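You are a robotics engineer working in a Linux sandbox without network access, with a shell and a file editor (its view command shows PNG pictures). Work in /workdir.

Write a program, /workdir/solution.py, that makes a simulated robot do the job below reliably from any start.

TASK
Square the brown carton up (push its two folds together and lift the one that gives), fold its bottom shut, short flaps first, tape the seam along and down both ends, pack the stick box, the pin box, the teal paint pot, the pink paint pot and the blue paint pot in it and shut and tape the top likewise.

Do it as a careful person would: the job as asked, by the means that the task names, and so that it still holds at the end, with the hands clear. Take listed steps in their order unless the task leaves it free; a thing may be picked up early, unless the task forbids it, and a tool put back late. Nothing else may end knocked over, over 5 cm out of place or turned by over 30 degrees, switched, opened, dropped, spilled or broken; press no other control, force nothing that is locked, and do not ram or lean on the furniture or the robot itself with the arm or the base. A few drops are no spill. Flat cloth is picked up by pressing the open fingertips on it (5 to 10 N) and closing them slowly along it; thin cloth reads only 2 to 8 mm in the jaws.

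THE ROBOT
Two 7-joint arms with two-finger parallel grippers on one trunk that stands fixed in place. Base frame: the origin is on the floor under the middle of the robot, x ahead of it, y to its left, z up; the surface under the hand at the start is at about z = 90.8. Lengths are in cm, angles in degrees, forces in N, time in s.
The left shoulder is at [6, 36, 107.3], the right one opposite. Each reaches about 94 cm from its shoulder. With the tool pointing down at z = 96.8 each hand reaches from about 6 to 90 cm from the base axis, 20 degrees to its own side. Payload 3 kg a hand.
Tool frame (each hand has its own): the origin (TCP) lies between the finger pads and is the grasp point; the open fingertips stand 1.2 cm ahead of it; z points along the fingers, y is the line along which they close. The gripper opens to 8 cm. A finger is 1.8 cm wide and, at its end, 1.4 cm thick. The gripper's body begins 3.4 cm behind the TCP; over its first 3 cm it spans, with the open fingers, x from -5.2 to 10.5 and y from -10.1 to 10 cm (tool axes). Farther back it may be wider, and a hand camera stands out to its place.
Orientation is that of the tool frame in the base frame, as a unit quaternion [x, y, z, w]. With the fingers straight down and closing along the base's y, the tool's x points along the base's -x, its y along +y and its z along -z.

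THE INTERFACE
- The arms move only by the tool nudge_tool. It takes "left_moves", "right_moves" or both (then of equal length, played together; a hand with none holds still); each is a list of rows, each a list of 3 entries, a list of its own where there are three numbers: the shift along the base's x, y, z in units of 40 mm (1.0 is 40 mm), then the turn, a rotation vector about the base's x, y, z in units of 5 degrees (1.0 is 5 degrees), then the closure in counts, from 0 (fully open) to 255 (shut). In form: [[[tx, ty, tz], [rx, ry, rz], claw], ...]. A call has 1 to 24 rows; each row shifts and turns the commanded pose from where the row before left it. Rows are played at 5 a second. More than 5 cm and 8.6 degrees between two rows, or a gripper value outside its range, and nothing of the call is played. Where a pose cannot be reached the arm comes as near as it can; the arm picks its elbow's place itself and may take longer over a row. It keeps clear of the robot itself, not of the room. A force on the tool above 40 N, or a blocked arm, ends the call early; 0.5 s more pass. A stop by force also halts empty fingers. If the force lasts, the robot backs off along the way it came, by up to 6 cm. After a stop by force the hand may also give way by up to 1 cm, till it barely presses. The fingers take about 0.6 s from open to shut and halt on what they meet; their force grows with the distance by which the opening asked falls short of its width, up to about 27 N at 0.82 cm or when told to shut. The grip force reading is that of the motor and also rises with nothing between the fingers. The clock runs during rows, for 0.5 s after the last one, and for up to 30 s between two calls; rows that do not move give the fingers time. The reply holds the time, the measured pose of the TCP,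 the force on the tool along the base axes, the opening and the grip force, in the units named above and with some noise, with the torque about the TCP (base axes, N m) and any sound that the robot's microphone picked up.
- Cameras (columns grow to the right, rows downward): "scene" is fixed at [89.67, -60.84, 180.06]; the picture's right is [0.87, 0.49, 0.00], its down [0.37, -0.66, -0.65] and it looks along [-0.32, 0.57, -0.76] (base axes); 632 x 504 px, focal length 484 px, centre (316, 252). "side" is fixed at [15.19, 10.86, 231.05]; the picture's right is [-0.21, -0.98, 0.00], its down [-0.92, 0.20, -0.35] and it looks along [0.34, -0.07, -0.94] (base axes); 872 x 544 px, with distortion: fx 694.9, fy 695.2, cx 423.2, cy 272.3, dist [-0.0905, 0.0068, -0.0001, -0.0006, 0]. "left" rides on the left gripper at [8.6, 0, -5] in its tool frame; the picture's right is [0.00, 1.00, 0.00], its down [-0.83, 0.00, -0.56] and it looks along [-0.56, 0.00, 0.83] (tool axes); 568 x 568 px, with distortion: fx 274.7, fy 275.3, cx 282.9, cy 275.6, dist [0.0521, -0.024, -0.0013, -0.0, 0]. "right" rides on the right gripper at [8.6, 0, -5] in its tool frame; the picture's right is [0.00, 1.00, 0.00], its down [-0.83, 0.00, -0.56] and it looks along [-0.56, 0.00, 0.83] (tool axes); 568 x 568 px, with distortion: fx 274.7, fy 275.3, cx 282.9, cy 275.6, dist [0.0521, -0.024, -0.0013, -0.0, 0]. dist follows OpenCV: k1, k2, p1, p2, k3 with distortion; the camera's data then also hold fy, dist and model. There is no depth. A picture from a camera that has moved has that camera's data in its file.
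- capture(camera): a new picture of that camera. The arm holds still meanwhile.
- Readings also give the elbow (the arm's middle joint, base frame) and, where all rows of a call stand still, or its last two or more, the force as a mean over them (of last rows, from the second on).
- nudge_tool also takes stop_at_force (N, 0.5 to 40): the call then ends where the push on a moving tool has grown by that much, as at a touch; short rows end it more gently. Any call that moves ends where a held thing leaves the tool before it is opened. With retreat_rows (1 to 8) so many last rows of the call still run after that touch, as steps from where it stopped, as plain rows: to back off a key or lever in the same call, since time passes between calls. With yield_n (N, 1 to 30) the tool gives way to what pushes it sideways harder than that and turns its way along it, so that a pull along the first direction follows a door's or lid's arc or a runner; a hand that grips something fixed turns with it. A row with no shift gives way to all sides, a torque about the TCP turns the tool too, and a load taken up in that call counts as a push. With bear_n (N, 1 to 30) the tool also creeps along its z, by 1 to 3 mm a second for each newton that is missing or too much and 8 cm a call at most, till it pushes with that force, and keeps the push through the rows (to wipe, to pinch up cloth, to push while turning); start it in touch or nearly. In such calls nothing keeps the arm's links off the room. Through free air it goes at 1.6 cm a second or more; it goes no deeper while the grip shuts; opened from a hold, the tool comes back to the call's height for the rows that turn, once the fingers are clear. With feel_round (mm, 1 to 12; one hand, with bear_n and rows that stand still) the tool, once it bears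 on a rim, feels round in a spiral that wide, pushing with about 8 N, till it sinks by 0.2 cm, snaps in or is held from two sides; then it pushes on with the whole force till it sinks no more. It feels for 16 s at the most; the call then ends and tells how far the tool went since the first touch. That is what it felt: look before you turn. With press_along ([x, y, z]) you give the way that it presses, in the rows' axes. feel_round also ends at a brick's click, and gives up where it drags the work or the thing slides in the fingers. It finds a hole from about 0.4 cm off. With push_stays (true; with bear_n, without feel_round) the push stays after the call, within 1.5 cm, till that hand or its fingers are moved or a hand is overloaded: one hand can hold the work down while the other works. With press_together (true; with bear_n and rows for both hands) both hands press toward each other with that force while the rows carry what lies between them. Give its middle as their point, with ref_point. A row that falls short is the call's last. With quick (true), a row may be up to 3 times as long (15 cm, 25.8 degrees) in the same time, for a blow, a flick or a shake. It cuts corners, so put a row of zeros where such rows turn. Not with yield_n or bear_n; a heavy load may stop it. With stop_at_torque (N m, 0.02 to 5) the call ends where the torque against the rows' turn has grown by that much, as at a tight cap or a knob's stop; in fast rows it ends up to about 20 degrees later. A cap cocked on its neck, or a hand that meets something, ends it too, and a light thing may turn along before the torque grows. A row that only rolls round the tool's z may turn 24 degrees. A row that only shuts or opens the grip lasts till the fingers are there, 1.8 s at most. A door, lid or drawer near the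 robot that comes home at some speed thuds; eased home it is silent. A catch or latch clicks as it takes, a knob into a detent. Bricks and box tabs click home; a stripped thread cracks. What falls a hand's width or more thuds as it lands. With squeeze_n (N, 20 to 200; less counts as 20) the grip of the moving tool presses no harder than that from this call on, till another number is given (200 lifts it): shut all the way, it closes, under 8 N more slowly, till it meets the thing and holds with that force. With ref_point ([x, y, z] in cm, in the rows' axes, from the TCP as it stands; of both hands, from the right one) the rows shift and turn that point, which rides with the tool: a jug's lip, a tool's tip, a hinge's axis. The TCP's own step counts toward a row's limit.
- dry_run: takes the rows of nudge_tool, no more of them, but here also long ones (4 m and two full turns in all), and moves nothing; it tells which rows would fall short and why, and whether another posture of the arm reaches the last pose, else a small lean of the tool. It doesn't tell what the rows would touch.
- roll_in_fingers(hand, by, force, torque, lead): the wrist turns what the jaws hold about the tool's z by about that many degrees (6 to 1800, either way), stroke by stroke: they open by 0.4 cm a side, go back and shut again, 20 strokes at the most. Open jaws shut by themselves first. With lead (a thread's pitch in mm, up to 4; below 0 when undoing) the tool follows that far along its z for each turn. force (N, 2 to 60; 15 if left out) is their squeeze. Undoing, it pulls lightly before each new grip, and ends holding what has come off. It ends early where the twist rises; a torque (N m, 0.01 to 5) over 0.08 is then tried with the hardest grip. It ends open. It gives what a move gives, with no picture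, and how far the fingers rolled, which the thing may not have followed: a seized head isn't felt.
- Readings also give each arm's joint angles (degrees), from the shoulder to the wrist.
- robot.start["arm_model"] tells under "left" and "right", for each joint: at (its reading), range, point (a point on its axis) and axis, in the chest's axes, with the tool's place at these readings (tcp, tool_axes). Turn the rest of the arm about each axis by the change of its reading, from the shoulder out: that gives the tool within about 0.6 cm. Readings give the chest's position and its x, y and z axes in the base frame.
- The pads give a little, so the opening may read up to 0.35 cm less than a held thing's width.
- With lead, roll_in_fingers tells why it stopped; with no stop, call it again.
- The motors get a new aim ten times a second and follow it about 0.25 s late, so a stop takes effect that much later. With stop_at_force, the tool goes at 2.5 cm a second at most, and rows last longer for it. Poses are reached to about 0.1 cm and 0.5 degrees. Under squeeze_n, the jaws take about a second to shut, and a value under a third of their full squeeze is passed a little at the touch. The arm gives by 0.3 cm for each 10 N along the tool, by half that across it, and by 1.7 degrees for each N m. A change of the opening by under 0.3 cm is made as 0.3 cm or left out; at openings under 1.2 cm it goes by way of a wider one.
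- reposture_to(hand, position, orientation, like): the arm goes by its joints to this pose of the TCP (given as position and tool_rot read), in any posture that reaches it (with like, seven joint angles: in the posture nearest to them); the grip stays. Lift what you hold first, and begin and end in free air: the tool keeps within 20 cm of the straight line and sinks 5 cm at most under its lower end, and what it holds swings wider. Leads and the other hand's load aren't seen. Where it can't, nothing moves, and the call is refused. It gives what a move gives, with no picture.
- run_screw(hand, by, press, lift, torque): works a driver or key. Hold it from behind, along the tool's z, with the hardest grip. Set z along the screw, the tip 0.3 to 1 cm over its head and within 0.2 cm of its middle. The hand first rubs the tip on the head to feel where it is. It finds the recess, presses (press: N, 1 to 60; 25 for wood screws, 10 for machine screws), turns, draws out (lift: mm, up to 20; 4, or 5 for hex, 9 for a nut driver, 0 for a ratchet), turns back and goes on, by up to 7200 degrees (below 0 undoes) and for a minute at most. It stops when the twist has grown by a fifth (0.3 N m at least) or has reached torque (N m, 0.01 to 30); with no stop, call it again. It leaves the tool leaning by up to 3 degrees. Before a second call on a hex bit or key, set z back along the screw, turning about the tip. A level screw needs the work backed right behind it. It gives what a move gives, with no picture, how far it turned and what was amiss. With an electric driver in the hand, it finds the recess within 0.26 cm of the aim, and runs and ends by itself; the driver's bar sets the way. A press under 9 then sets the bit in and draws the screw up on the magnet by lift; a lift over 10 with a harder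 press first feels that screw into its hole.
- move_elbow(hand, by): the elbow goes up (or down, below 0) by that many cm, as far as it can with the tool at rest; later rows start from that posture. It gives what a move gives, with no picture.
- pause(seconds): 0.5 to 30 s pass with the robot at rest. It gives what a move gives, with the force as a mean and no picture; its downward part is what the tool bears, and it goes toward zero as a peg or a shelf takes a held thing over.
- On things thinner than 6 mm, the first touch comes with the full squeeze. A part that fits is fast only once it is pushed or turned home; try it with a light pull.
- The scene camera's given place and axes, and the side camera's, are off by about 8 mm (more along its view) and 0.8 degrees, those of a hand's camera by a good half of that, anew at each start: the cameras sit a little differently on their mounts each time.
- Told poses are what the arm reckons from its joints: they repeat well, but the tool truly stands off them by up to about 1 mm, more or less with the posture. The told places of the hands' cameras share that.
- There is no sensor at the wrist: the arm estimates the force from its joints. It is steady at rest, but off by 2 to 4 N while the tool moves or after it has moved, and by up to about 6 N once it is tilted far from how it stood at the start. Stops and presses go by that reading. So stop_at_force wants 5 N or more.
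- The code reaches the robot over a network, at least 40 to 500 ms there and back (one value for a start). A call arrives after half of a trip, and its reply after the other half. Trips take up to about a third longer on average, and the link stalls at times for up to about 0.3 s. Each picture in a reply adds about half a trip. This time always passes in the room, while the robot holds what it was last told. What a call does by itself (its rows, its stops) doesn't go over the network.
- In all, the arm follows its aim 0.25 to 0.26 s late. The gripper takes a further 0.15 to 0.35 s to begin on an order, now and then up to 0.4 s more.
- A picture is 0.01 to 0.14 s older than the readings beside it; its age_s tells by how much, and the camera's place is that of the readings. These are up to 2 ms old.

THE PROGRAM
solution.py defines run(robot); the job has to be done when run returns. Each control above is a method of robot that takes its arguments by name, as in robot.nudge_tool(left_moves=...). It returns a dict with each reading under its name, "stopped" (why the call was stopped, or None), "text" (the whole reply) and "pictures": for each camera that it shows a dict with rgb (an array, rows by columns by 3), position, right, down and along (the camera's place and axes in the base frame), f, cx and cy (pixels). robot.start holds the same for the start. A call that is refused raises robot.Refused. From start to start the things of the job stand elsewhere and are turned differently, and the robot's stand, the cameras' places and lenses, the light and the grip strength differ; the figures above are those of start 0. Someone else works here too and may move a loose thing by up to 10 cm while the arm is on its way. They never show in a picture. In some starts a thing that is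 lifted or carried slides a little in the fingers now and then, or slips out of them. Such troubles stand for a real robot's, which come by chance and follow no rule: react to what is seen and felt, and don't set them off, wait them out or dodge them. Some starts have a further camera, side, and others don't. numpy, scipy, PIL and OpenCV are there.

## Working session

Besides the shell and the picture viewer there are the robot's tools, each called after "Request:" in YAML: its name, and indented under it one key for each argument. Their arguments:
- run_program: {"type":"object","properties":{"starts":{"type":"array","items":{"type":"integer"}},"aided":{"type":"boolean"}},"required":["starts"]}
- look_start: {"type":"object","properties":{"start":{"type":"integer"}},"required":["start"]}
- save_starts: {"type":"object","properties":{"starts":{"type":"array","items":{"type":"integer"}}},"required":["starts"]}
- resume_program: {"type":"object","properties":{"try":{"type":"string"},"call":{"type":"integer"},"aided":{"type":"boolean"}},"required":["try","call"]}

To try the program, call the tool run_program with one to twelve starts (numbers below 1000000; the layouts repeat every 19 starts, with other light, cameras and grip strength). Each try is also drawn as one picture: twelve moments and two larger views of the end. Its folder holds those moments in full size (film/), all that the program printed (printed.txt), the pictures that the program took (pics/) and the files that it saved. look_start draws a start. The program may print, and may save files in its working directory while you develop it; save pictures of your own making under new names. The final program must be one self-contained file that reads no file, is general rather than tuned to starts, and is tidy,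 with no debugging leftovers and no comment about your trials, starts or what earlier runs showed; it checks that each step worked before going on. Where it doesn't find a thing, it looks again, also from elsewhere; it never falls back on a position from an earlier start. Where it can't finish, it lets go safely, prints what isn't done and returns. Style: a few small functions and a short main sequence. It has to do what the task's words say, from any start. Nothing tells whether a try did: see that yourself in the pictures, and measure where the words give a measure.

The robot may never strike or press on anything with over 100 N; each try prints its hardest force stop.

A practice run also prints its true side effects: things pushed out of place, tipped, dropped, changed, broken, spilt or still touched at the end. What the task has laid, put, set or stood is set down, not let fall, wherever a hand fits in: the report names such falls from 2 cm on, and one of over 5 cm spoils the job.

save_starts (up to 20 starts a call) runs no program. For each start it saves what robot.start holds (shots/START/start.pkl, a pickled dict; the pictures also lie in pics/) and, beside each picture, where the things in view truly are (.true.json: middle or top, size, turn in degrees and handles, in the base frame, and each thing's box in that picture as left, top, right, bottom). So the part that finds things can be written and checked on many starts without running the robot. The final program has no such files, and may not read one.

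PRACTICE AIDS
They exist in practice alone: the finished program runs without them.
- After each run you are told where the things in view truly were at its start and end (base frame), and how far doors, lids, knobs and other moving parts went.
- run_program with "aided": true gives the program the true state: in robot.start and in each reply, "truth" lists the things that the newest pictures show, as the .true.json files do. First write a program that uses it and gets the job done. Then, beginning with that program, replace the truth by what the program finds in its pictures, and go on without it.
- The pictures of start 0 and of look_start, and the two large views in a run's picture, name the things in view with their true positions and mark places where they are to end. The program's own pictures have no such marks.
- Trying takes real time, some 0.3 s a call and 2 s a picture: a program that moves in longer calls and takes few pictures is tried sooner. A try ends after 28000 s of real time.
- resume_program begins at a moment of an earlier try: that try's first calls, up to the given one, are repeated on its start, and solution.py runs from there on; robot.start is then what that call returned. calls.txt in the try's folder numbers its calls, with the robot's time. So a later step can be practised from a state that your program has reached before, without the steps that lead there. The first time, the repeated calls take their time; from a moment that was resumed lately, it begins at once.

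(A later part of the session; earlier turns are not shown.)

```bash
cd /workdir && cat dev/pack.py
```

```text
# ---------------------------------------------------------------- making room and packing

LANE = 2.9  # the hand with its camera fills the carton's width when its fingers are this far off the seam
SLOTS = [(1, -1), (-1, -1), (1, 1), (-1, 1), (1, 0)]  # the lane and the end of the carton
HOLD_OFFSET = {"pin box": 0.8, "stick box": -LANE}
WIDE = 7.2


def packing_site(bench):
    return bench.station.moved(-3.5 * X)


class Errand:
    """One hand's dealings with one thing. A grip is (camera azimuth, lean, opening); shut fingers slide the thing."""

    def __init__(self, rig, bench, name, hand, site=None):
        self.rig, self.bench, self.name, self.hand = rig, bench, name, hand
        self.site, self.solids, (self.middle, self.size) = site or bench.things[name], bench.solids(name), BLOCKS[name][0]

    def hold(self, site, grip):
        azimuth, lean, opening = grip
        rotation, top = leaning(azimuth - self.site.yaw, lean), self.middle + self.size[2] * Z
        if not opening:
            inward = rotation[:, 2] * [1, 1, 0] * (lean > 40)
            return site.pose(top - 0.4 * Z - 0.8 * inward / max(abs(inward[1]), 3 / self.size[0]), rotation, tip=(-0.9 * np.sign(lean), 0, 1.2))
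        if lean:
            return site.pose(top - 1.2 * Z, rotation)
        return site.pose(top - 0.5 * Z, rotation, tip=(-HOLD_OFFSET.get(self.name, 0.3), 0, 0))

    def leeway(self, site, grip):
        """The room round the hand; there is none out of reach, or where a lean takes the wrist down beside the carton."""
        pose, arm, foot = self.hold(site, grip), self.rig.arm[self.hand], self.bench.foot
        cramped = foot and grip[1] and room([arm.wrist(pose)], [(foot, vec(*OPEN_CARTON) + 20 * Z)]) < 14
        return room(hand_points(pose, grip[2]), self.solids) if arm.spans(lifted(pose, 7)) and not cramped else 0

    def grips(self, leans, opening):
        """The grips for which there is room, the best first; azimuths are counted as the wrist winds."""
        round_, side = "pot" in self.name or not opening, SIDE[self.hand]
        turns = (side * (np.arange(0, 360, 15) if round_ else self.site.yaw + vec(0, 180)) + 40) % 360 - 40
        grips = [(side * turn, lean, opening) for turn, lean in product(turns[turns < 235], leans) if round_ or abs(lean) < 20]
        rated = {grip: self.leeway(self.site, grip) for grip in grips}
        return sorted((grip for grip in grips if rated[grip] > 0.6),
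                      key=lambda grip: abs(grip[1]) / 20 + abs(sin(grip[0])) / 2 - min(rated[grip], 2.5))

    def way_to(self, site, grip):
        """From high beside the station down to the thing."""
        hold = self.hold(site, grip)
        high = max([7] + [z for z in (11, 15, 19) if self.rig.arm[self.hand].spans(lifted(hold, z + 3))])
        return [(self.bench.station.at + [-3, 21 * SIDE[self.hand], 28], hold[1]), lifted(hold, high), lifted(hold, 6), hold]

    def way_in(self, grip, slot):
        """From beside the station over the carton's flaps and down into a slot."""
        (lane, end), foot = slot, self.bench.foot
        gate, last = self.way_to(self.site, grip)[0][0], 180 * SIDE[self.hand] * (lane > 0)
        over = foot.world([LANE * lane, 0, 24])
        way = [(gate + (over - gate) * k, leaning(grip[0] + (last + foot.yaw - grip[0]) * k, 0)) for k in (0, 0.5, 1)]
        return way + [lifted(way[-1], -13), foot.pose(vec(LANE * lane, 2.15 * end, self.size[2] + 0.15 + 0.3 * abs(end)),
                                                      rot(X, 7 * end) @ leaning(last, 0))]

    def works(self, way, grip, rest=()):
        clear = all(room(hand_points(pose, grip[2]), self.solids) > 0.5 for ends in zip(way, way[1:]) for pose in between(*ends, 3, 15))
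        return clear and self.rig.can_follow(self.hand, [*way, *rest])

    def packing_grip(self, slot):
        for grip in self.grips([0], WIDE)[:8]:
            if self.works(self.way_to(self.site, grip), grip, self.way_in(grip, slot)):
                return grip
        return None

    def spots(self, busy):
        """Free spots for the thing, the near and roomy ones first."""
        def bearing(point):
            return np.degrees(np.arctan2(*(point - self.rig.arm[self.hand].shoulder)[1::-1]))
        rated = []
        for at in lattice(range(50, 91, 2), SIDE[self.hand] * np.arange(12, 62, 2), self.site.at[2:]):
            spot = Site(at, self.site.yaw + bearing(at) - bearing(self.site.at))
            ground, way = footprint(spot, self.size), norm(at - self.site.at)
            gap, on_counter = room(ground, self.solids), self.rig.counter.local(ground)
            if (way > 2 and gap > 1.2 and on_counter[:, 0].min() > 2.5 and at[1] > self.bench.things["tape gun"].at[1] - 10
                    and room(busy, [(spot, self.size)]) > 1.5):
                rated.append((way + 15 * (at[0] > 83) - 4 * min(gap, 5) - 2 * min(-on_counter[:, 1].mean(), 16), spot))
        return [spot for _, spot in sorted(rated, key=lambda entry: entry[0])]

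    def parkings(self, spots):
        """Plans (errand, grip, spot) to carry or slide the thing to spots that lie well apart."""
        openings = [WIDE] if "pot" in self.name else [WIDE, 0] if "box" in self.name else [0]
        grips = [grip for opening in openings for grip in self.grips((0, -15, 15, 30, 46), opening)]
        gets_there, taken = cache(lambda grip: self.works(self.way_to(self.site, grip), grip)), []
        for spot in islice(spots, 80 if grips else 0):
            if any(norm(spot.at - other) < 5 for other in taken):
                continue
            free = all(room(footprint(self.site.toward(spot, k).moved(self.middle), self.size), self.solids) > 0.5
                       for k in np.linspace(0.2, 1, 7))
            fitting = (grip for grip in grips if (grip[2] or free) and self.leeway(spot, grip) > 0.8 and gets_there(grip))
            for grip in islice(fitting, 4):
                if self.works(self.way_to(self.site, grip)[:3] + self.way_to(spot, grip)[::-1], grip):
                    taken.append(spot.at)
                    yield self, grip, spot
                    break

    def go(self, way, **options):
        return self.rig.move(**{self.hand: way}, **options)

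    def take(self, grip, onward):
        """Goes to the thing, looks at it again and grips it or presses on it; gives the way that it came."""
        way, other = self.way_to(self.site, grip), HANDS[self.hand == "left"]
        if min(self.bench.outward(pose[0], self.hand) for pose in way) < 8:
            self.rig.ready(other, [(self.bench.station.at + [-14, 25 * SIDE[other], 42], leaning(135 * SIDE[other], -12))])
        self.rig.ready(self.hand, way + onward)
        self.go(way[1:3], step=3)
        way = self.way_to(self.bench.confirm(self.name, HANDS if self.name == "carton" else [self.hand]), grip)
        self.rig.grip(**{self.hand: grip[2]})
        if self.go([lifted(way[3], 0 if grip[2] else 0.7)], step=0.5, touch=8):
            raise Moved(f"the fingers met something above the {self.name}")
        if grip[2]:
            self.rig.grip(squeeze=20, **{self.hand: 0})
            P(self.rig,'took '+self.name)
            if abs(self.rig.width(self.hand) - self.size[1]) > 0.7:
                raise Moved(f"the {self.name} isn't in the fingers")
        return way

    def set_down(self, way):
        self.go([way[2], lifted(way[3], 1)], step=1.5, turn=4)
        self.go(way[3:], step=0.3)
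        self.rig.grip(**{self.hand: WIDE})

    def park(self, grip, spot):
        D('park',self,(grip,spot))
        onward = self.way_to(spot, grip)
        way = self.take(grip, onward[::-1])
        if grip[2]:
            self.go(way[2:3], step=1)
            self.set_down(onward)
        else:
            self.go([way[3], onward[3]], step=0.6, turn=2)
        self.bench.things[self.name] = spot
        self.go(onward[2:0:-1], step=2.5)
        self.rig.grip(**{self.hand: 8})
        self.bench.confirm(self.name, [self.hand])
        self.go(onward[:1])

    def pack(self, grip, slot):
        """Sets the thing down in the carton and, unless it belongs in the middle, shoves it to its end."""
        onward = self.way_in(grip, slot)
        way = self.take(grip, onward)
        self.go(way[2:3], step=1)
        self.go(way[1:2] + onward[:3], step=2.5, turn=6)
        if not self.lower(onward[3:]):
            P(self.rig,'caught'); show(self.rig,self.hand)
            self.go(onward[2::-1] + way[1:2], step=2.5, turn=6)
            self.set_down(way)
            raise Moved("the hand caught on the carton")
        P(self.rig,'in')
        self.rig.grip(**{self.hand: self.size[1] + 1.2}); I(self.rig,self.name,self.bench.foot)
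        if slot[1]:
            self.shove(*slot, onward[2][1])
        self.go(onward[3:1:-1], step=2)
        if not self.bench.holds(self.name, self.bench.view(self.hand)):
            raise Moved(f"the {self.name} isn't in the carton")
        del self.bench.things[self.name]
        self.rig.shift(self.hand, vec(-6, 0, 5))

    def lower(self, way):
        """Lowers the thing into the carton, and tells whether it got down. If it slips out there, it is gripped anew."""
        try:
            self.go(way, step=0.5, touch=9)
        except Moved:
            self.rig.grip(**{self.hand: 8})
            self.go([lifted(way[0], -3), lifted(way[0], way[-1][0][2] - way[0][0][2] - 0.4)], step=0.5, touch=9)
            self.rig.grip(squeeze=20, **{self.hand: 0})
            self.go(way[-1:], step=0.5, touch=9)
        return self.rig.aim[self.hand][0][2] < way[-1][0][2] + 0.7

    def shove(self, lane, end, rotation):
        """Gets behind the thing with shut fingers, and pushes it by opening them."""
        def fingers(y, z, roll=0):
            return self.bench.foot.world([LANE * lane, y * end, z]), rot(self.bench.foot.axes[:, 0], roll * end) @ rotation
        self.go([fingers(1.5, 7)], step=0.8)
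        self.rig.grip(**{self.hand: 0})
        self.go([fingers(-2.15, 7, -7), fingers(-2.15, 4.3, -7)], step=0.8, turn=4); P(self.rig,'behind')
        self.go([fingers(1, 3.8)], step=0.5, turn=3)
        for opening in (3, 5.5, 8):
            self.rig.grip(**{self.hand: opening})
        P(self.rig,'pushed'); I(self.rig,self.name,self.bench.foot)
        self.rig.opening[self.hand] = 7


def errands(rig, bench, names):
    """For each thing the hand on its side, and then the other one if it lies near the middle."""
    return [Errand(rig, bench, name, hand) for low, high in ((0, np.inf), (-10, 0)) for name in names for hand in HANDS
            if low < bench.outward(bench.things[name].at, hand) <= high]


def in_the_way(bench, busy):
    return [name for name in SIZES if name in bench.things and room(busy, [(bench.things[name], SIZES[name])]) < 0.6]


def parkings(rig, bench, names, busy, slot=None):
    """Plans to move one of the things off the busy points and, given a slot, to where it can be packed from; or a neighbour."""
    around = np.vstack([busy] + [footprint(bench.things[name], vec(*SIZES[name]) + 10) for name in names])
    for movers, avoid, goal in ((names, busy, slot), (in_the_way(bench, around), around, None)):
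        for errand in errands(rig, bench, movers):
            spots = (spot for spot in errand.spots(avoid)
                     if not goal or Errand(rig, bench, errand.name, errand.hand, spot).packing_grip(goal))
            yield from islice(errand.parkings(spots), 3)


def park_first(plans, trouble):
    for errand, grip, spot in plans:
        return errand.park(grip, spot)
    raise Failed(trouble)


def flat_site(rig, bench):
    """The nearest site of the flat carton at which both hands can get at its folds."""
    flat = bench.things["carton"]
    for shift in sorted(lattice(range(0, -15, -2), range(0, 13, 2), [0]), key=norm):
        way = squaring_way(Site(flat.at + shift, flat.yaw))
        if (room(hand_points(way[0][1], 8), bench.solids("carton", *SIZES)) > 1
                and all(rig.can_follow(hand, [lifted(poses[0], 10), *poses[::2]]) for hand, poses in zip(HANDS, zip(*way)))):
            return Site(flat.at + shift * (1 + 1.5 / max(norm(shift), 1)), flat.yaw)
    raise Failed("can't get at the carton's folds")


def busy_points(bench, flat):
    """Low points that the carton or the hands will pass while it is worked on, and those right behind it."""
    tube = tube_site(flat)
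    points = [bench.station.world(disc(0, 0, radius, [0])) for radius in (3, 7, 11, 15.4)]
    points += [bench.station.world(lattice(range(-24, -11, 3), range(-16, 7, 3), [3])),
               footprint(packing_site(bench), OPEN_CARTON), hand_points(bench.things["tape gun"].pose(GUN_HOLD, GUN_GRIP), 6),
               footprint(flat.moved(-8.5 * Y), (25, 39)), footprint(tube, (27.2, 25)), footprint(bench.station.moved(26 * X), (28, 24))]
    points += [hand_points(pose, opening) for pair in squaring_way(flat) + [flap_pinches(tube, back=back) for back in (0, 3, 6)]
               for pose, opening in zip(pair, (0, 8))]
    return np.concatenate(points)


def cut_off(rig, bench, name):
    """Whether the open carton will keep the hands from a thing."""
    later = bench.imagine(foot=packing_site(bench), things={kept: bench.things[kept] for kept in (name, "tape gun")})
    return not any(errand.packing_grip(SLOTS[0]) or any(errand.parkings(errand.spots([later.foot.at])))
                   for errand in errands(rig, later, [name]))


def misplaced(rig, bench, busy):
    names, behind = in_the_way(bench, busy), in_the_way(bench, footprint(bench.station.moved(28 * X), (24, 44)))
    return names + [name for name in behind if name not in names and cut_off(rig, bench, name)]


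def clearings(rig, bench, busy, names, moves):
    """The first parkings of those series of at most so many moves that leave nothing misplaced."""
    for errand, grip, spot in parkings(rig, bench, names, busy) if len(names) <= moves else ():
        after = bench.imagine(things={**bench.things, errand.name: spot})
        left = misplaced(rig, after, busy)
        if not left or any(clearings(rig, after, busy, left, moves - 1)):
            yield errand, grip, spot


def make_room(rig, bench):
    """Does one thing toward a clear work place, and tells whether it is clear."""
    flat = flat_site(rig, bench)
    busy = busy_points(bench, flat)
    names = misplaced(rig, bench, busy)
    if names:
        plans = (plan for spare in range(3) for plan in clearings(rig, bench, busy, names, len(names) + spare))
        park_first(plans, "there is no room for the " + ", the ".join(names))
    elif norm(flat.at - bench.things["carton"].at) > 1:
        park_first(Errand(rig, bench, "carton", "right").parkings([flat]), "can't slide the carton")
    else:
        return True
    return False


def pack_one(rig, bench):
    """Packs one thing or brings one within reach, and tells whether all are in: the small ones first, then the stick box."""
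    names = [name for name in SIZES if name in bench.things]
    slot, names = SLOTS[-len(names)], names[:-1] or names
    for errand in errands(rig, bench, names):
        grip = errand.packing_grip(slot)
        if grip:
            D('pack',errand,(grip,))
            errand.pack(grip, slot)
            rest(rig, bench)
            bench.find_carton(bench.foot, bench.flaps)
            break
    else:
        park_first(parkings(rig, bench, names, [bench.foot.at], slot), "can't get at the " + ", the ".join(names))
    return not SIZES.keys() & bench.things.keys()
```

```bash
cd /workdir && cat dev/core.py
```

```text
"""Erects a flat carton, tapes its bottom, packs five things in it and tapes its top.

Lengths are in cm, angles in degrees, forces in N. A pose is a pair (position, rotation matrix).
"""
from contextlib import suppress
from copy import copy
from functools import cache
from itertools import cycle, islice, product

import cv2
import numpy as np
from scipy.optimize import least_squares, minimize
from scipy.spatial.transform import Rotation

HANDS = ("left", "right")
SIDE = {"left": 1, "right": -1}
X, Y, Z = np.eye(3)


class Failed(Exception):
    """A step did not work."""


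class Moved(Failed):
    """A thing has been moved, or has left the fingers."""


# ---------------------------------------------------------------- geometry

def vec(*values):
    return np.array(values, float)


def sin(angle):
    return np.sin(np.radians(angle))


def cos(angle):
    return np.cos(np.radians(angle))


def norm(v):
    return np.linalg.norm(v, axis=-1)


def rot(axis, angle):
    return cv2.Rodrigues(np.asarray(axis, float) * np.radians(angle) / norm(axis))[0]


def turn_between(start, end):
    return Rotation.from_matrix(end @ start.T).as_rotvec(degrees=True)


def tool(along, camera):
    """The tool's rotation, given the way its fingers point and the side its camera is on."""
    z = along / norm(along)
    y = np.cross(z, camera)
    y /= norm(y)
    return np.column_stack([np.cross(y, z), y, z])


def leaning(azimuth, lean):
    """The tool pointing down with its camera toward an azimuth, then tipped so that the camera comes on top."""
    return rot(Z, azimuth) @ rot(Y, -lean) @ tool(-Z, X)


def lifted(pose, by):
    return pose[0] + by * Z, pose[1]


def between(start, end, step, turn):
    """Poses from start (left out) to end, at most `step` and `turn` apart."""
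    shift, twist = end[0] - start[0], turn_between(start[1], end[1])
    n = int(np.ceil(max(norm(shift) / step, norm(twist) / turn, 1) - 1e-6))
    return [(start[0] + shift * k, Rotation.from_rotvec(twist * k, degrees=True).as_matrix() @ start[1])
            for k in np.arange(1, n + 1) / n]


class Site:
    """A frame that stands upright at a place, turned by a yaw."""

    def __init__(self, at, yaw):
        self.at, self.yaw, self.axes = vec(*at), yaw, rot(Z, yaw)

    def world(self, points):
        return self.at + np.asarray(points, float) @ self.axes.T

    def local(self, points):
        return (np.asarray(points, float) - self.at) @ self.axes

    def moved(self, shift, turn=0):
        return Site(self.world(shift), self.yaw + turn)

    def toward(self, other, share):
        return Site(self.at + (other.at - self.at) * share, self.yaw + (other.yaw - self.yaw) * share)

    def pose(self, point, rotation, tip=(0, 0, 0)):
        """The pose that brings the tool's point `tip` to a point of this frame."""
        return self.world(point - rotation @ vec(*tip)), self.axes @ rotation


# ---------------------------------------------------------------- arms

class Arm:
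    """The kinematics of one arm, for choosing postures and testing reach."""

    def __init__(self, model, chest):
        self.model, self.chest = model, vec(*chest)
        self.low, self.high = np.array(model["range"], float).T + [[4], [-4]]
        self.low[3] = 28
        self.shoulder = self.forward(model["at"])[2][1]

    def forward(self, joints):
        rotation, shift, points, axes = np.eye(3), self.chest, [], []
        for axis, point, angle, zero in zip(self.model["axis"], self.model["point"], joints, self.model["at"]):
            points.append(rotation @ point + shift)
            axes.append(rotation @ axis)
            rotation = rotation @ rot(axis, angle - zero)
            shift = points[-1] - rotation @ point
        return (rotation @ self.model["tcp"] + shift, rotation @ np.transpose(self.model["tool_axes"]),
                np.array(points), np.array(axes))

    def inverse(self, joints, pose, elbow=None):
        """The joints near the given ones that reach the pose, or None; `elbow` fixes the third joint."""
        for _ in range(40):
            tcp, rotation, points, axes = self.forward(joints)
            slope = np.vstack([np.cross(axes, tcp - points).T, 20 * axes.T])
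            error = np.r_[pose[0] - tcp, 20 * np.radians(turn_between(rotation, pose[1]))]
            if elbow is not None:
                slope = np.vstack([slope, 20 * np.eye(7)[2]])
                error = np.r_[error, 20 * np.radians(elbow - joints[2])]
            if norm(error) < 0.05:
                return joints
            step = np.degrees(slope.T @ np.linalg.solve(slope @ slope.T + np.eye(len(error)), error))
            joints = np.clip(joints + step * min(1, 25 / abs(step).max()), self.low, self.high)
        return None

    def follow(self, joints, way):
        """The joints along a way of poses, or None where it can't be followed."""
        trail = [joints]
        for start, end in zip(way, way[1:]):
            for pose in between(start, end, 5, 12):
                trail.append(self.inverse(trail[-1], pose))
                if trail[-1] is None:
                    return None
        return np.array(trail)

    def wrist(self, pose):
        """About where the wrist would be."""
        back = (self.shoulder - pose[0]) @ pose[1] * [1, 1, 0]
        return pose[0] + pose[1] @ (8.8 * back / norm(back) - 21 * Z)

    def spans(self, pose):
        """A quick test of whether a pose is within the arm's length."""
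        return norm(self.wrist(pose) - self.shoulder) < 71.4

    def leftmost(self, joints, counter):
        """How far the forearm, or the elbow once it is well ahead of the trunk, reaches past the counter's left end."""
        tcp, rotation, points, axes = self.forward(joints)
        elbow = counter.local(points[3])
        forearm = counter.local([points[5], points[5] - 7.5 * axes[5], tcp - 22 * rotation[:, 2]])
        return max(elbow[1] + 11.5 + min(0, elbow[0] + 30), forearm[:, 1].max() + 6)

    def posture(self, way, counter):
        """The joints at a way's first pose from which it can be followed, tucked in so as to stay off the wall.

        Also tells how far the arm then reaches past the counter's end; that is infinite where the way can't be followed.
        """
        best = None, np.inf
        for elbow in (0, -20, -40, -60, 20):
            for forearm, wrist in product((0, -100, 100), (-45, -150, 60)):
                joints = self.inverse(vec(20 - elbow / 2, 10, elbow, 100, forearm, 70, wrist), way[0], elbow)
                trail = None if joints is None else self.follow(joints, way)
                if trail is not None:
                    sway = max(self.leftmost(step, counter) for step in trail)
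                    best = min(best, (joints, sway), key=lambda option: option[1])
                    break
            if best[1] < -2:
                break
        return best


class Rig:
    """The robot, moved by absolute poses."""

    def __init__(self, robot):
        self.robot, self.reply = robot, robot.start
        self.arm = {h: Arm(robot.start["arm_model"][h], robot.start["chest position"]) for h in HANDS}
        self.aim = {h: self.pose(h) for h in HANDS}
        self.opening = {h: 8.0 for h in HANDS}
        self.counter, self.heard = None, ""

    def pose(self, hand):
        return vec(*self.reply[hand + "_position"]), Rotation.from_quat(self.reply[hand + "_tool_rot"]).as_matrix()

    def force(self, hand):
        return vec(*self.reply[hand + "_contact_force"])

    def width(self, hand):
        return self.reply[hand + "_gripper_width"]

    def move(self, step=4.0, turn=8.0, touch=None, squeeze=None, **ways):
        """Leads one or both hands through lists of poses. With `touch`, tells whether that force stopped them."""
        rows = {h: [] for h in ways}
        for poses in zip(*ways.values()):
            n = max(len(between(self.aim[h], pose, step, turn)) for h, pose in zip(ways, poses))
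            for h, pose in zip(ways, poses):
                shift, twist = pose[0] - self.aim[h][0], turn_between(self.aim[h][1], pose[1])
                rows[h] += [[list(shift / n / 4), list(twist / n / 5), round(255 * (1 - self.opening[h] / 8))]] * n
                self.aim[h] = pose
        options = {"stop_at_force": touch} if touch else {"squeeze_n": squeeze} if squeeze else {}
        for first in range(0, max(map(len, rows.values())), 24):
            self.reply = self.robot.nudge_tool(**{h + "_moves": rows[h][first:first + 24] for h in ways}, **options)
            self.heard += self.reply.get("heard") or ""
            why = self.reply["stopped"] or "".join(str(v) for k, v in self.reply.items() if "reach" in k)
            if why:
                self.aim.update({h: self.pose(h) for h in (HANDS if self.reply["stopped"] else ways)})
                if "left the tool" in why:
                    raise Moved(why)
                if touch and self.reply["stopped"]:
                    return True
                raise Failed("the arm was stopped: " + why)
        return False

    def both(self, pairs, **options):
        self.move(left=[pair[0] for pair in pairs], right=[pair[1] for pair in pairs], **options)

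    def shift(self, hand, by, **options):
        return self.move(**{hand: [(self.aim[hand][0] + by, self.aim[hand][1])]}, **options)

    def press(self, hand, force):
        """Presses down until the hand bears about this force."""
        for _ in range(8):
            missing = force - self.force(hand)[2]
            if missing < 1.5:
                break
            self.shift(hand, -Z * min(0.5, missing / 22))

    def grip(self, squeeze=200, **openings):
        self.opening.update(openings)
        self.move(**{h: [self.aim[h]] * 5 for h in openings}, squeeze=squeeze)

    def can_follow(self, hand, way):
        return all(map(self.arm[hand].spans, way)) and self.arm[hand].posture(way, self.counter)[1] < -0.5

    def ready_both(self, pairs):
        for i, hand in enumerate(HANDS):
            self.ready(hand, [pair[i] for pair in pairs])

    def pinch(self, *hands):
        """Shuts the hands on card."""
        self.grip(**dict.fromkeys(hands, 0))
        if not all(0.15 < self.width(hand) < 0.6 for hand in hands):
            raise Failed("a flap isn't in the fingers")

    def ready(self, hand, way, tries=3):
        """Goes through free air to a way's first pose, in a posture that suits the whole way."""
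        joints = self.arm[hand].posture(way, self.counter)[0]
        if joints is None:
            raise Failed(f"the {hand} hand can't reach {way[-1][0].round()}")
        try:
            self.reply = self.robot.reposture_to(hand=hand, position=list(way[0][0]), like=list(joints),
                                                 orientation=list(Rotation.from_matrix(way[0][1]).as_quat()))
        except self.robot.Refused:
            if tries == 1:
                raise
            self.shift(hand, vec(-3, 3 * SIDE[hand], 3))
            self.ready(hand, way, tries - 1)
        self.aim[hand] = way[0]
        if self.reply["stopped"]:
            self.aim = {h: self.pose(h) for h in HANDS}
            raise Failed("the arm was stopped: " + self.reply["stopped"])
```

```bash
cd /workdir && cat dev/steps.py dev/main.py dev/t_all.py dev/dbg.py
```

```text
def turn_carton(rig, bench, goal, flare=0):
    """Takes the long flaps by their top edges, bends them out by `flare` and slides the carton to a new site."""
    def pinches(share, bend, lift=0):
        rim = bench.foot.toward(goal, share).moved(bench.rim().at - bench.foot.at)
        grips = rot(X, -20 if flare else -45) @ tool(-Z, Y), rot(X, -15) @ tool(-Z, -Y)
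        return [rim.pose(vec(8.67 * side, y, lift) + rot(Y, bend * side) @ (7 * Z), rot(Y, bend * side) @ grip)
                for side, y, grip in zip((1, -1), (9.5, -1), grips)]
    way = [pinches(0, 0, 8)] + [pinches(0, flare * k) for k in (0, 0.5, 1, 0.5)] + [pinches(k, 0) for k in np.linspace(0, 1, 17)]
    rig.ready_both(way)
    rig.opening.update(left=7, right=7)
    rig.both(way[1:2], step=1.5)
    rig.pinch(*HANDS)
    rig.both(way[2:], turn=5)
    P(rig,'turned')
    rig.grip(left=5, right=5)
    rig.both([pinches(1, 0, 7)], step=1.5)
    rest(rig, bench)
    bench.find_carton(goal, (bench.flaps[0], -flare / 4))


def astride(rim, x, z, lean=24):
    """The left hand's pose with a finger on each side of the seam."""
    return rim.pose(vec(x, -0.5, z), rot(X, lean) @ tool(-Z, -Y), tip=(0, 4, 1.2))


def from_side(rim, x, z, lean=30, edge=-0.9, y=-1):
    """The left hand's pose as it reaches in across its long flap, with both fingers along the seam."""
    return rim.pose(vec(x, y, z), leaning(0, lean), tip=(edge, 0, 1.2))


def fold_long_flaps(rig, bench):
    """Folds the long flaps over the short ones; the left hand ends holding both down."""
    def pinch(angle, y=-9.7):
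        return rim.pose(vec(8.5, y, 0) + rot(Y, -angle) @ [0.17, 0, 7], rot(Y, -angle) @ tool(Y, Z))

    def on_flap(angle, radius):
        return -8.5 + radius * sin(angle) - 0.35 * cos(angle), radius * cos(angle) + 0.35 * sin(angle)

    def pushing(angle):
        return from_side(rim, *on_flap(angle, np.interp(angle, (50, 70), (6.5, 5))), edge=np.interp(angle, (50, 70), (0.9, -0.9)))
    rim, start = bench.rim().moved(0 * Z, -180), bench.flaps[1]
    rig.ready("right", [lifted(pinch(start, -19), 10), pinch(start, -19), pinch(start), pinch(61), pinch(61, -17)])
    rig.ready("left", [from_side(rim, 0, 15), from_side(rim, 1, 0), pushing(-25), astride(rim, -9, 9, 10), astride(rim, -4, 0),
                       from_side(rim, -12, 7, 58), from_side(rim, -6.5, 0, 58)])
    rig.opening.update(left=8, right=5)
    rig.both([(from_side(rim, 0, 10), pinch(start, -19)), (from_side(rim, 1, 4, y=0), pinch(start, -15))], step=2)
    rig.both([(from_side(rim, 1, -0.5, y=0), pinch(start))], step=0.8)
    rig.pinch("right")
    P(rig,'held')
    rig.move(right=[pinch(angle) for angle in range(5, 46, 5)], turn=3)
    P(rig,45)
    rig.move(left=[from_side(rim, 0, 8, y=0), from_side(rim, -2, 11)], step=1.2)
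    rig.move(right=[pinch(angle) for angle in (50, 55, 61)], turn=3)
    P(rig,61)
    rig.move(left=[from_side(rim, -12, 11), pushing(-27)])
    rig.move(left=[pushing(angle) for angle in range(-12, 89, 10)], step=0.7)
    P(rig,88)
    rig.move(left=[pushing(50), from_side(rim, -8, 8, edge=0.9), from_side(rim, -8, 10, edge=0.9)], step=1.5)
    rig.move(left=[astride(rim, -9, 9, 10), astride(rim, -7, 5.5, 10)])
    rig.move(left=[astride(rim, *on_flap(angle, 5), 10) for angle in (35, 48, 61)], step=0.7)
    P(rig,'astride')
    rig.grip(right=1.25)
    rig.move(right=[pinch(61, -17)], step=1.5)
    rig.shift("right", vec(-3, -16, 8))
    rig.move(left=[astride(rim, -4, 1.7, 15), astride(rim, -4, 1.4)], step=0.7, turn=3)
    rig.move(left=[astride(rim, -4, 0.2)], step=0.3)
    rig.press("left", 18)
    P(rig,'down')
    rest(rig, bench, "right")
    bench.find_carton(bench.foot, (90, 90))
    if bench.flaps[1] < 78:
        raise Failed("the long flaps aren't shut")


# ---------------------------------------------------------------- taping

GUN_HOLD = vec(4.4, 0, 2.9)
GUN_GRIP = leaning(180, -17)
ROLLER = vec(23.3, -3.2, 2.9)
RIBBON = np.vstack([disc(0, 0, 1.2, (-2.4, 2.4)), lattice([-7], (-0.2, 0), (-2.4, 2.4))])  # the tape about the roller


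def roller_at(lid, hold, y, z, tilt, x=0):
    """The right hand's pose with the roller at a point of the seam; `hold` is the roller's pose in the tool's frame."""
    return lid.pose(vec(x, y, z), rot(X, tilt) @ rot(Y, 90) @ hold[1].T, tip=hold[0])


def gun_hold(slide=0, sag=0, swivel=0):
    return (ROLLER - GUN_HOLD + [slide, 0, sag]) @ GUN_GRIP, GUN_GRIP.T @ rot(Y, swivel)


def gun_way(gun, lid):
    """The right hand's poses from the lying gun to where its roller hangs over the seam's far end."""
    way = [gun.pose(GUN_HOLD + shift, GUN_GRIP) for shift in ([0, 0, 0], [0, 0, 3], [-4, 0, 14], [-8, 0, 34])]
    way[-1] = way[-1][0], roller_at(lid, gun_hold(), 0, 0, 20)[1]
    return way + [roller_at(lid, gun_hold(), 15.5, 3, 22, x) for x in (14, 0)]


def grip_handle(rig, bench, point, rotation, onward):
    """Grips the gun's handle at a point of the gun's frame, in a posture that suits the onward way."""
    grip = bench.things["tape gun"].pose(point, rotation)
    rig.ready("right", [(grip[0] + [-4, 0, 22], grip[1]), grip, *onward])
    rig.move(right=[lifted(grip, 9)] * 2, step=2.5)
    grip = bench.confirm("tape gun", ["right"]).pose(point, rotation)
    rig.opening["right"] = 5.5
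    if rig.move(right=[lifted(grip, 5), grip], step=0.5, touch=8):
        raise Moved("the fingers met something above the tape gun")
    rig.grip(right=0)
    if abs(rig.width("right") - 2.2) > 0.3:
        raise Moved("the tape gun isn't in the fingers")


def right_gun(rig, bench, home):
    """Lifts the overturned gun by its handle's end, lets it swing through in the fingers and lays it down the right way up."""
    def hand(x, z, lean=0, turn=0):
        return goal.pose(vec(x, 0, z), rot(Z, turn) @ rot(Y, -lean) @ leaning(camera, 0))
    goal = Site([59, home.at[1] + 2, bench.top], -8)
    camera = 0 if (-20 - bench.things["tape gun"].yaw) % 360 < 220 else -180
    swing = [hand(-12, 38), hand(-4, 38, 60), hand(-12, 38)] + [hand(-12, 38, 0, k * (-180 - 2 * camera)) for k in (0.5, 1)]
    lowering = [hand(24 - 27.5 * cos(angle), 2.9 + 27.5 * sin(angle), 0, 180) for angle in range(80, -1, -10)]
    grip_handle(rig, bench, vec(-3.6, 0, 2.1), leaning(camera, 0), swing + lowering)
    rig.grip(squeeze=20, right=0)
    rig.shift("right", 23 * Z, step=1)
    rig.move(right=swing + lowering, step=1, turn=4)
    rig.grip(right=5)
    rig.shift("right", 8 * Z, step=2)
    bench.things["tape gun"] = goal
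    raise Moved("the tape gun has been turned back over")


def take_gun(rig, bench, lid):
    """Grips the tape gun by its handle, and gives the way on from there."""
    grip_handle(rig, bench, GUN_HOLD, GUN_GRIP, [*gun_way(bench.things["tape gun"], lid), roller_at(lid, gun_hold(), -13, -8, 60)])
    return gun_way(bench.things["tape gun"], lid)[1:]


def sight_roller(rig, bench):
    """How the gun sits in the right hand, from where the left camera sees its roller."""
    def shape(numbers, view):
        (position, rotation), (roller, axes) = rig.pose("right"), gun_hold(*numbers)
        return [view.local(position + (roller + RIBBON @ axes.T) @ rotation.T)]
    numbers, share = fit([bench.view("left")], "tape", shape, np.zeros(3), vec(3, 5, 8))
    P(rig,f'roller {numbers.round(2)} {share:.2f}'); G(rig)
    return gun_hold(*numbers) if share > 0.35 else gun_hold()


def lay_tape(rig, lid, hold):
    """Rolls the tape up the far end, along the seam and down the near end, and cuts it; the left hand makes way.

    Tells whether the tape was heard to run off the roll all along.
    """
    def roll(*spots, step=0.25):
        rig.heard = ""
        rig.move(right=[roller_at(lid, hold, *spot) for spot in spots], step=step, turn=2.6 * step)
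        P(rig,spots[-1]); L('      ',rig.heard.count('rip'),rig.reply['right_gripper_force'])
        return rig.heard.count("rip") > 1
    for _ in range(3):
        roll((11, 4, 20), (15.5, 3, 22), (15.5, -4.3, 13), step=1.5)
        ran = roll((12.2, -4.3, 13), (11.8, -2.8, 17), (11.5, -0.8, 22), step=0.2)
        roll((13, -0.2, 22), (13.3, 0.6, 22), (13, 1.9, 22), (10.9, 1.9, 22), (10.9, 1.6, 22), step=0.5)
        rig.press("right", rig.force("right")[2] + 9)
        lid = lid.moved((rig.aim["right"][0] - roller_at(lid, hold, 10.9, 0.8, 22)[0]) * Z)
        P(rig,'lid %.2f'%lid.at[2])
        stuck = roll((5.8, 0.7, 8))
        if ran and stuck:
            break
    if not stuck:
        roll((11, 4, 20), (15.5, 6, 22), (15.5, 6, 22, 14), step=1.5)
        return False
    rig.shift("left", vec(-2, 3, 4), step=1)
    rig.move(left=[from_side(lid, -12, 7, 58), from_side(lid, -6.5, 1.5, 58)])
    rig.move(left=[from_side(lid, -6.5, -0.3, 58)], step=0.3)
    rig.press("left", 16)
    ran &= roll((0, 0.6, 25), (-8, 0.3, 47), (-12.3, 0.1, 58), step=0.35)
    roll((-13.8, 0.3, 60), (-15, 0, 60), (-14.6, -1.1, 60), step=0.4)
    ran &= roll((-12.4, -1.1, 60), (-12.4, -4.4, 60))
    roll((-16, -4, 45), (-24, 3, 20, 10), step=1.5)
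    return ran


def use_gun(rig, bench):
    """Fetches the gun, lays a strip and puts the gun back where it lay; tells whether the tape ran."""
    def attempt(rig, bench):
        if not ran:
            rig.press("left", 18)
        if bench.shapes["tape gun"] is OVERTURNED_GUN:
            right_gun(rig, bench, homes[0])
        way, hold = take_gun(rig, bench, lid), gun_hold()
        homes.append(bench.things["tape gun"])
        rig.move(right=way[:2] if ran else way, step=2, turn=4)
        if not ran:
            hold = sight_roller(rig, bench)
            ran.append(lay_tape(rig, lid, hold))
            rig.move(right=way[2:0:-1], step=2, turn=4)
        laid = homes[0].pose(ROLLER, hold[1].T, tip=hold[0])
        rig.move(right=[lifted(laid, 7), lifted(laid, 2)], step=2, turn=4); G(rig)
        rig.move(right=[laid], step=0.4)
        rig.grip(right=5)
        rig.shift("right", 8 * Z, step=2)
        return True
    lid, homes, ran = bench.rim().moved(0.35 * Z, -180), [], []
    keep_at(rig, bench, attempt, ["right"])
    return ran[0]


def taped_share(rim, view):
    """The share of the seam's length that shows a deeper orange than the flaps beside it."""
    pixels = view.pixels(view.local(rim.world(lattice((-5.5, -1, 1, 5.5), np.linspace(-11, 11, 23), [0.35]))))
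    left, *middle, right = sample(view.likeness("tape"), pixels.reshape(4, -1, 2))
    L('tape',np.percentile(np.maximum(*middle) - (left + right) / 2,(0,10,50)).round(2))
    return np.mean(np.maximum(*middle) - (left + right) / 2 > 0.1)


def tape_seam(rig, bench):
    """Tapes the seam that the left hand holds shut; a faulty strip gets a second one over it."""
    for second in (False, True):
        if second:
            rim = bench.rim().moved(0 * Z, -180)
            rig.ready("left", [astride(rim, -4, 12), astride(rim, -4, 0), from_side(rim, -12, 7, 58)])
            rig.move(left=[astride(rim, -4, 0.2)], step=0.6)
            rig.press("left", 18)
        ran = use_gun(rig, bench)
        rest(rig, bench)
        views = bench.find_carton(bench.foot, (90, 90))
        if (ran or second) and max(taped_share(bench.rim(), view) for view in views) > 0.9:
            return
    raise Failed("the tape doesn't cover the seam")


# ---------------------------------------------------------------- turning over

def turn_over(rig, bench):
    """Takes the carton between both hands by its long walls and stands it on its other end."""
    def hands(angle, height, gap=-0.45):
        lean = 10 * cos(angle)
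        return [bench.foot.pose(vec(side * (8.85 + gap + 0.9 * abs(sin(lean))), 0, height),
                                rot(X, angle) @ rot(Y, -side * lean) @ tool(-side * X, -Z), tip=(0, 0, 1.2)) for side in (1, -1)]
    way = [hands(angle, 19.5) for angle in range(0, 181, 6)]
    leave = [hands(180, 7.5, 1), hands(180, 10, 2.5), hands(180, 28, 2.5)]
    rig.ready_both([hands(0, 34, 2), hands(0, 11.5, 2), *way, *leave])
    rig.both([hands(0, 11.5, 2)], step=2)
    rig.both([hands(0, 11.5)], step=0.4)
    P(rig,'squeeze')
    rig.both([*way, hands(180, 8.5)], step=1.5)
    rig.both([hands(180, 7.4)], step=0.3)
    P(rig,'set')
    rig.both(leave, step=1.5)
    bench.upright = True
    rest(rig, bench)
    bench.find_carton(bench.foot, (0, 0))


# ---------------------------------------------------------------- the job

def erect(rig, bench):
    heights = cycle((0.8, 0.95, 0.65))
    rest(rig, bench)
    keep_at(rig, bench, lambda rig, bench: make_room(rig, bench) and square_up(rig, bench, next(heights)))
    stand_up(rig, bench)


def fold_shut(rig, bench):
    fold_short_flaps(rig, bench); SAVE(bench,'creased')
    turn_carton(rig, bench, bench.station.moved(0 * Z, 80)); SAVE(bench,'turned')
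    fold_long_flaps(rig, bench)


def turn_upright(rig, bench):
    turn_over(rig, bench); SAVE(bench,'over')
    turn_carton(rig, bench, packing_site(bench), flare=35)


def pack(rig, bench):
    keep_at(rig, bench, pack_one)


STEPS = [("finding the things", survey), ("squaring the carton up", erect),
         ("folding the bottom shut", fold_shut), ("taping the bottom", tape_seam),
         ("turning the carton upright", turn_upright), ("packing the things", pack),
         ("folding the top shut", fold_shut), ("taping the top", tape_seam)]


def give_up(rig, bench):
    """Lowers what the hands hold till it rests on something, and lets go."""
    holding = [hand for hand in HANDS if not rig.opening[hand] and rig.width(hand) > 0.15]
    with suppress(Failed, rig.robot.Refused):
        if holding:
            drop = min(rig.aim[hand][0][2] for hand in holding) - bench.top - 2
            rig.move(**{hand: [lifted(rig.aim[hand], -drop)] for hand in holding}, step=0.5, touch=8)
    with suppress(Failed, rig.robot.Refused):
        let_go(rig)


def run(robot):
    rig = Rig(robot)
    bench = Bench(rig)
    for index, (_, step) in enumerate(STEPS):
        try:
            step(rig, bench)
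        except (Failed, robot.Refused) as trouble:
            print(f"Stopped: {trouble}. Not done: " + ", ".join(what for what, _ in STEPS[index:]) + ".")
            give_up(rig, bench)
            return
    print("The carton is packed and taped.")
def main(g):
    b=Bench(g)
    for _,step in STEPS: step(g,b); SAVE(b,step.__name__)
    snap(g,'scene'); print('done')

# ---- debugging aids
import traceback,builtins
def L(*a,**k): builtins.print(*a,file=open('log.txt','a'),flush=True)
def print(*a,**k): L(*a); builtins.print(*a,**k)
def T_(g,n): return ([t for t in g.reply.get('truth',[]) if t['name']==n]+[None])[0]
def P(g,tag=''):
    r=g.reply; T=r.get('truth',[])
    L(tag,r['time'],' '.join('%s=%.0f'%(''.join(w[0] for w in t['name'].split()[2:]),t['now']) for t in sorted(T,key=lambda t:t['name'].split()[::-1]) if 'now' in t and 2.5<abs(t['now']) and abs(t['now']-90)>2 and ('flap' in t['name'] or 'right wall' in t['name'])),*[(*t['centre'],t['yaw'],t['tilt']) for t in T if t['name']=='brown carton'],r['left_contact_force'],r['right_contact_force'],r['left_gripper_width'],r['right_gripper_width'],r.get('heard') or '',*[h[0]+str((g.pose(h)[0]-g.aim[h][0]).round(2).tolist()) for h in HANDS if norm(g.pose(h)[0]-g.aim[h][0])>.55])
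def show(g,h,tag=''):
    r=g.reply; L(tag,h[0],'p',r[h+'_position'],'aim',g.aim[h][0].round(2),'T',r[h+'_torque'],'q',[int(a) for a in r[h+'_joint angles']])
def snap(g,c): return g.robot.capture(camera=c)['pictures'][c]
def run(robot):
    np.set_printoptions(suppress=True); g=Rig(Spy(robot))
    for h in HANDS: g.opening[h]=0 if g.reply[h+'_gripper_force']>5 else min(8,g.width(h))
    try: main(g)
    except (Failed,robot.Refused) as e:
        print('FAILED',g.reply['time'],e,[(f.name,f.lineno) for f in traceback.extract_tb(e.__traceback__)][2:7]); snap(g,'scene'); P(g); show(g,'left'); show(g,'right')
def G(g):
    t=T_(g,'blue tape gun'); p,R=g.pose('right')
    if t: L('      gun',(GUN_GRIP@R.T@(t['centre']-p)+GUN_HOLD-[9.33,1.72,0]).round(2),'tool',(R.T@(t['centre']-p)).round(1),t['centre'],t['tilt'],g.force('right'))
def I(g,n,foot):
    t=T_(g,n)
    if t: L('      ',n,foot.local(t['centre']).round(1),t['yaw'],t['tilt'])
QUIET=[0]
def V(b,name,best):
    if best[0] is None and name!='standing' or QUIET[0]: return
    T={t['name']:t for t in getattr(b.rig.robot,'seen',[])}; e=''
    if name=='standing':
        t=T.get('brown carton')
        if t: e='true %s %s %s'%((vec(*t['centre'][:2])+8.67*min((s*vec(-sin(t['yaw']),cos(t['yaw'])) for s in(1,-1)),key=lambda d:norm(t['centre'][:2]+8.67*d-best[0][:2]))).round(1),t['yaw']+90,T.get('brown carton right wall',{}).get('now'))
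    else:
        t=T.get({'tape gun':'blue tape gun','carton':'brown carton'}.get(name,name))
        if t and best[0] is not None: e='err %s'%(best[0][:2]-(t['handles'][0] if 'gun' in name else t['centre'])[:2]).round(2)
    L('  see',name,None if best[0] is None else best[0].round(1),'%.2f'%best[1],e)
class Spy:
    def __init__(s,r): s.r=r; s.seen=[]
    def __getattr__(s,k): return getattr(s.r,k)
    def capture(s,**k):
        r=s.r.capture(**k); s.seen=s.seen[-200:]+list(r.get('truth',[])); return r
import pickle,os
def SAVE(b,tag):
    tag='%s%d'%(tag,b.upright); L('==',tag,b.rig.reply['time']); f=lambda v:('S',v.at,v.yaw) if isinstance(v,Site) else {k:f(x) for k,x in v.items()} if isinstance(v,dict) else [f(x) for x in v] if isinstance(v,(list,tuple)) else v
    pickle.dump(f({**{k:v for k,v in vars(b).items() if k not in('rig','shapes')},'counter':b.rig.counter}),open(tag+'.pkl','wb'))
def LOAD(g):
    f=lambda v:Site(*v[1:]) if isinstance(v,tuple) else {k:f(x) for k,x in v.items()} if isinstance(v,dict) else [f(x) for x in v] if isinstance(v,list) else v
    b=Bench.__new__(Bench); vars(b).update(f(pickle.loads(STATE))); b.rig=g; b.shapes=dict(SHAPES); g.counter=b.counter; return b
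def D(what,e,plan): L(' ',what,e.name,e.hand,e.site.at[:2].round(),'grip',np.round(plan[0]),*[('->',*s.at[:2].round().tolist()) for s in plan[1:]],flush=True)
```

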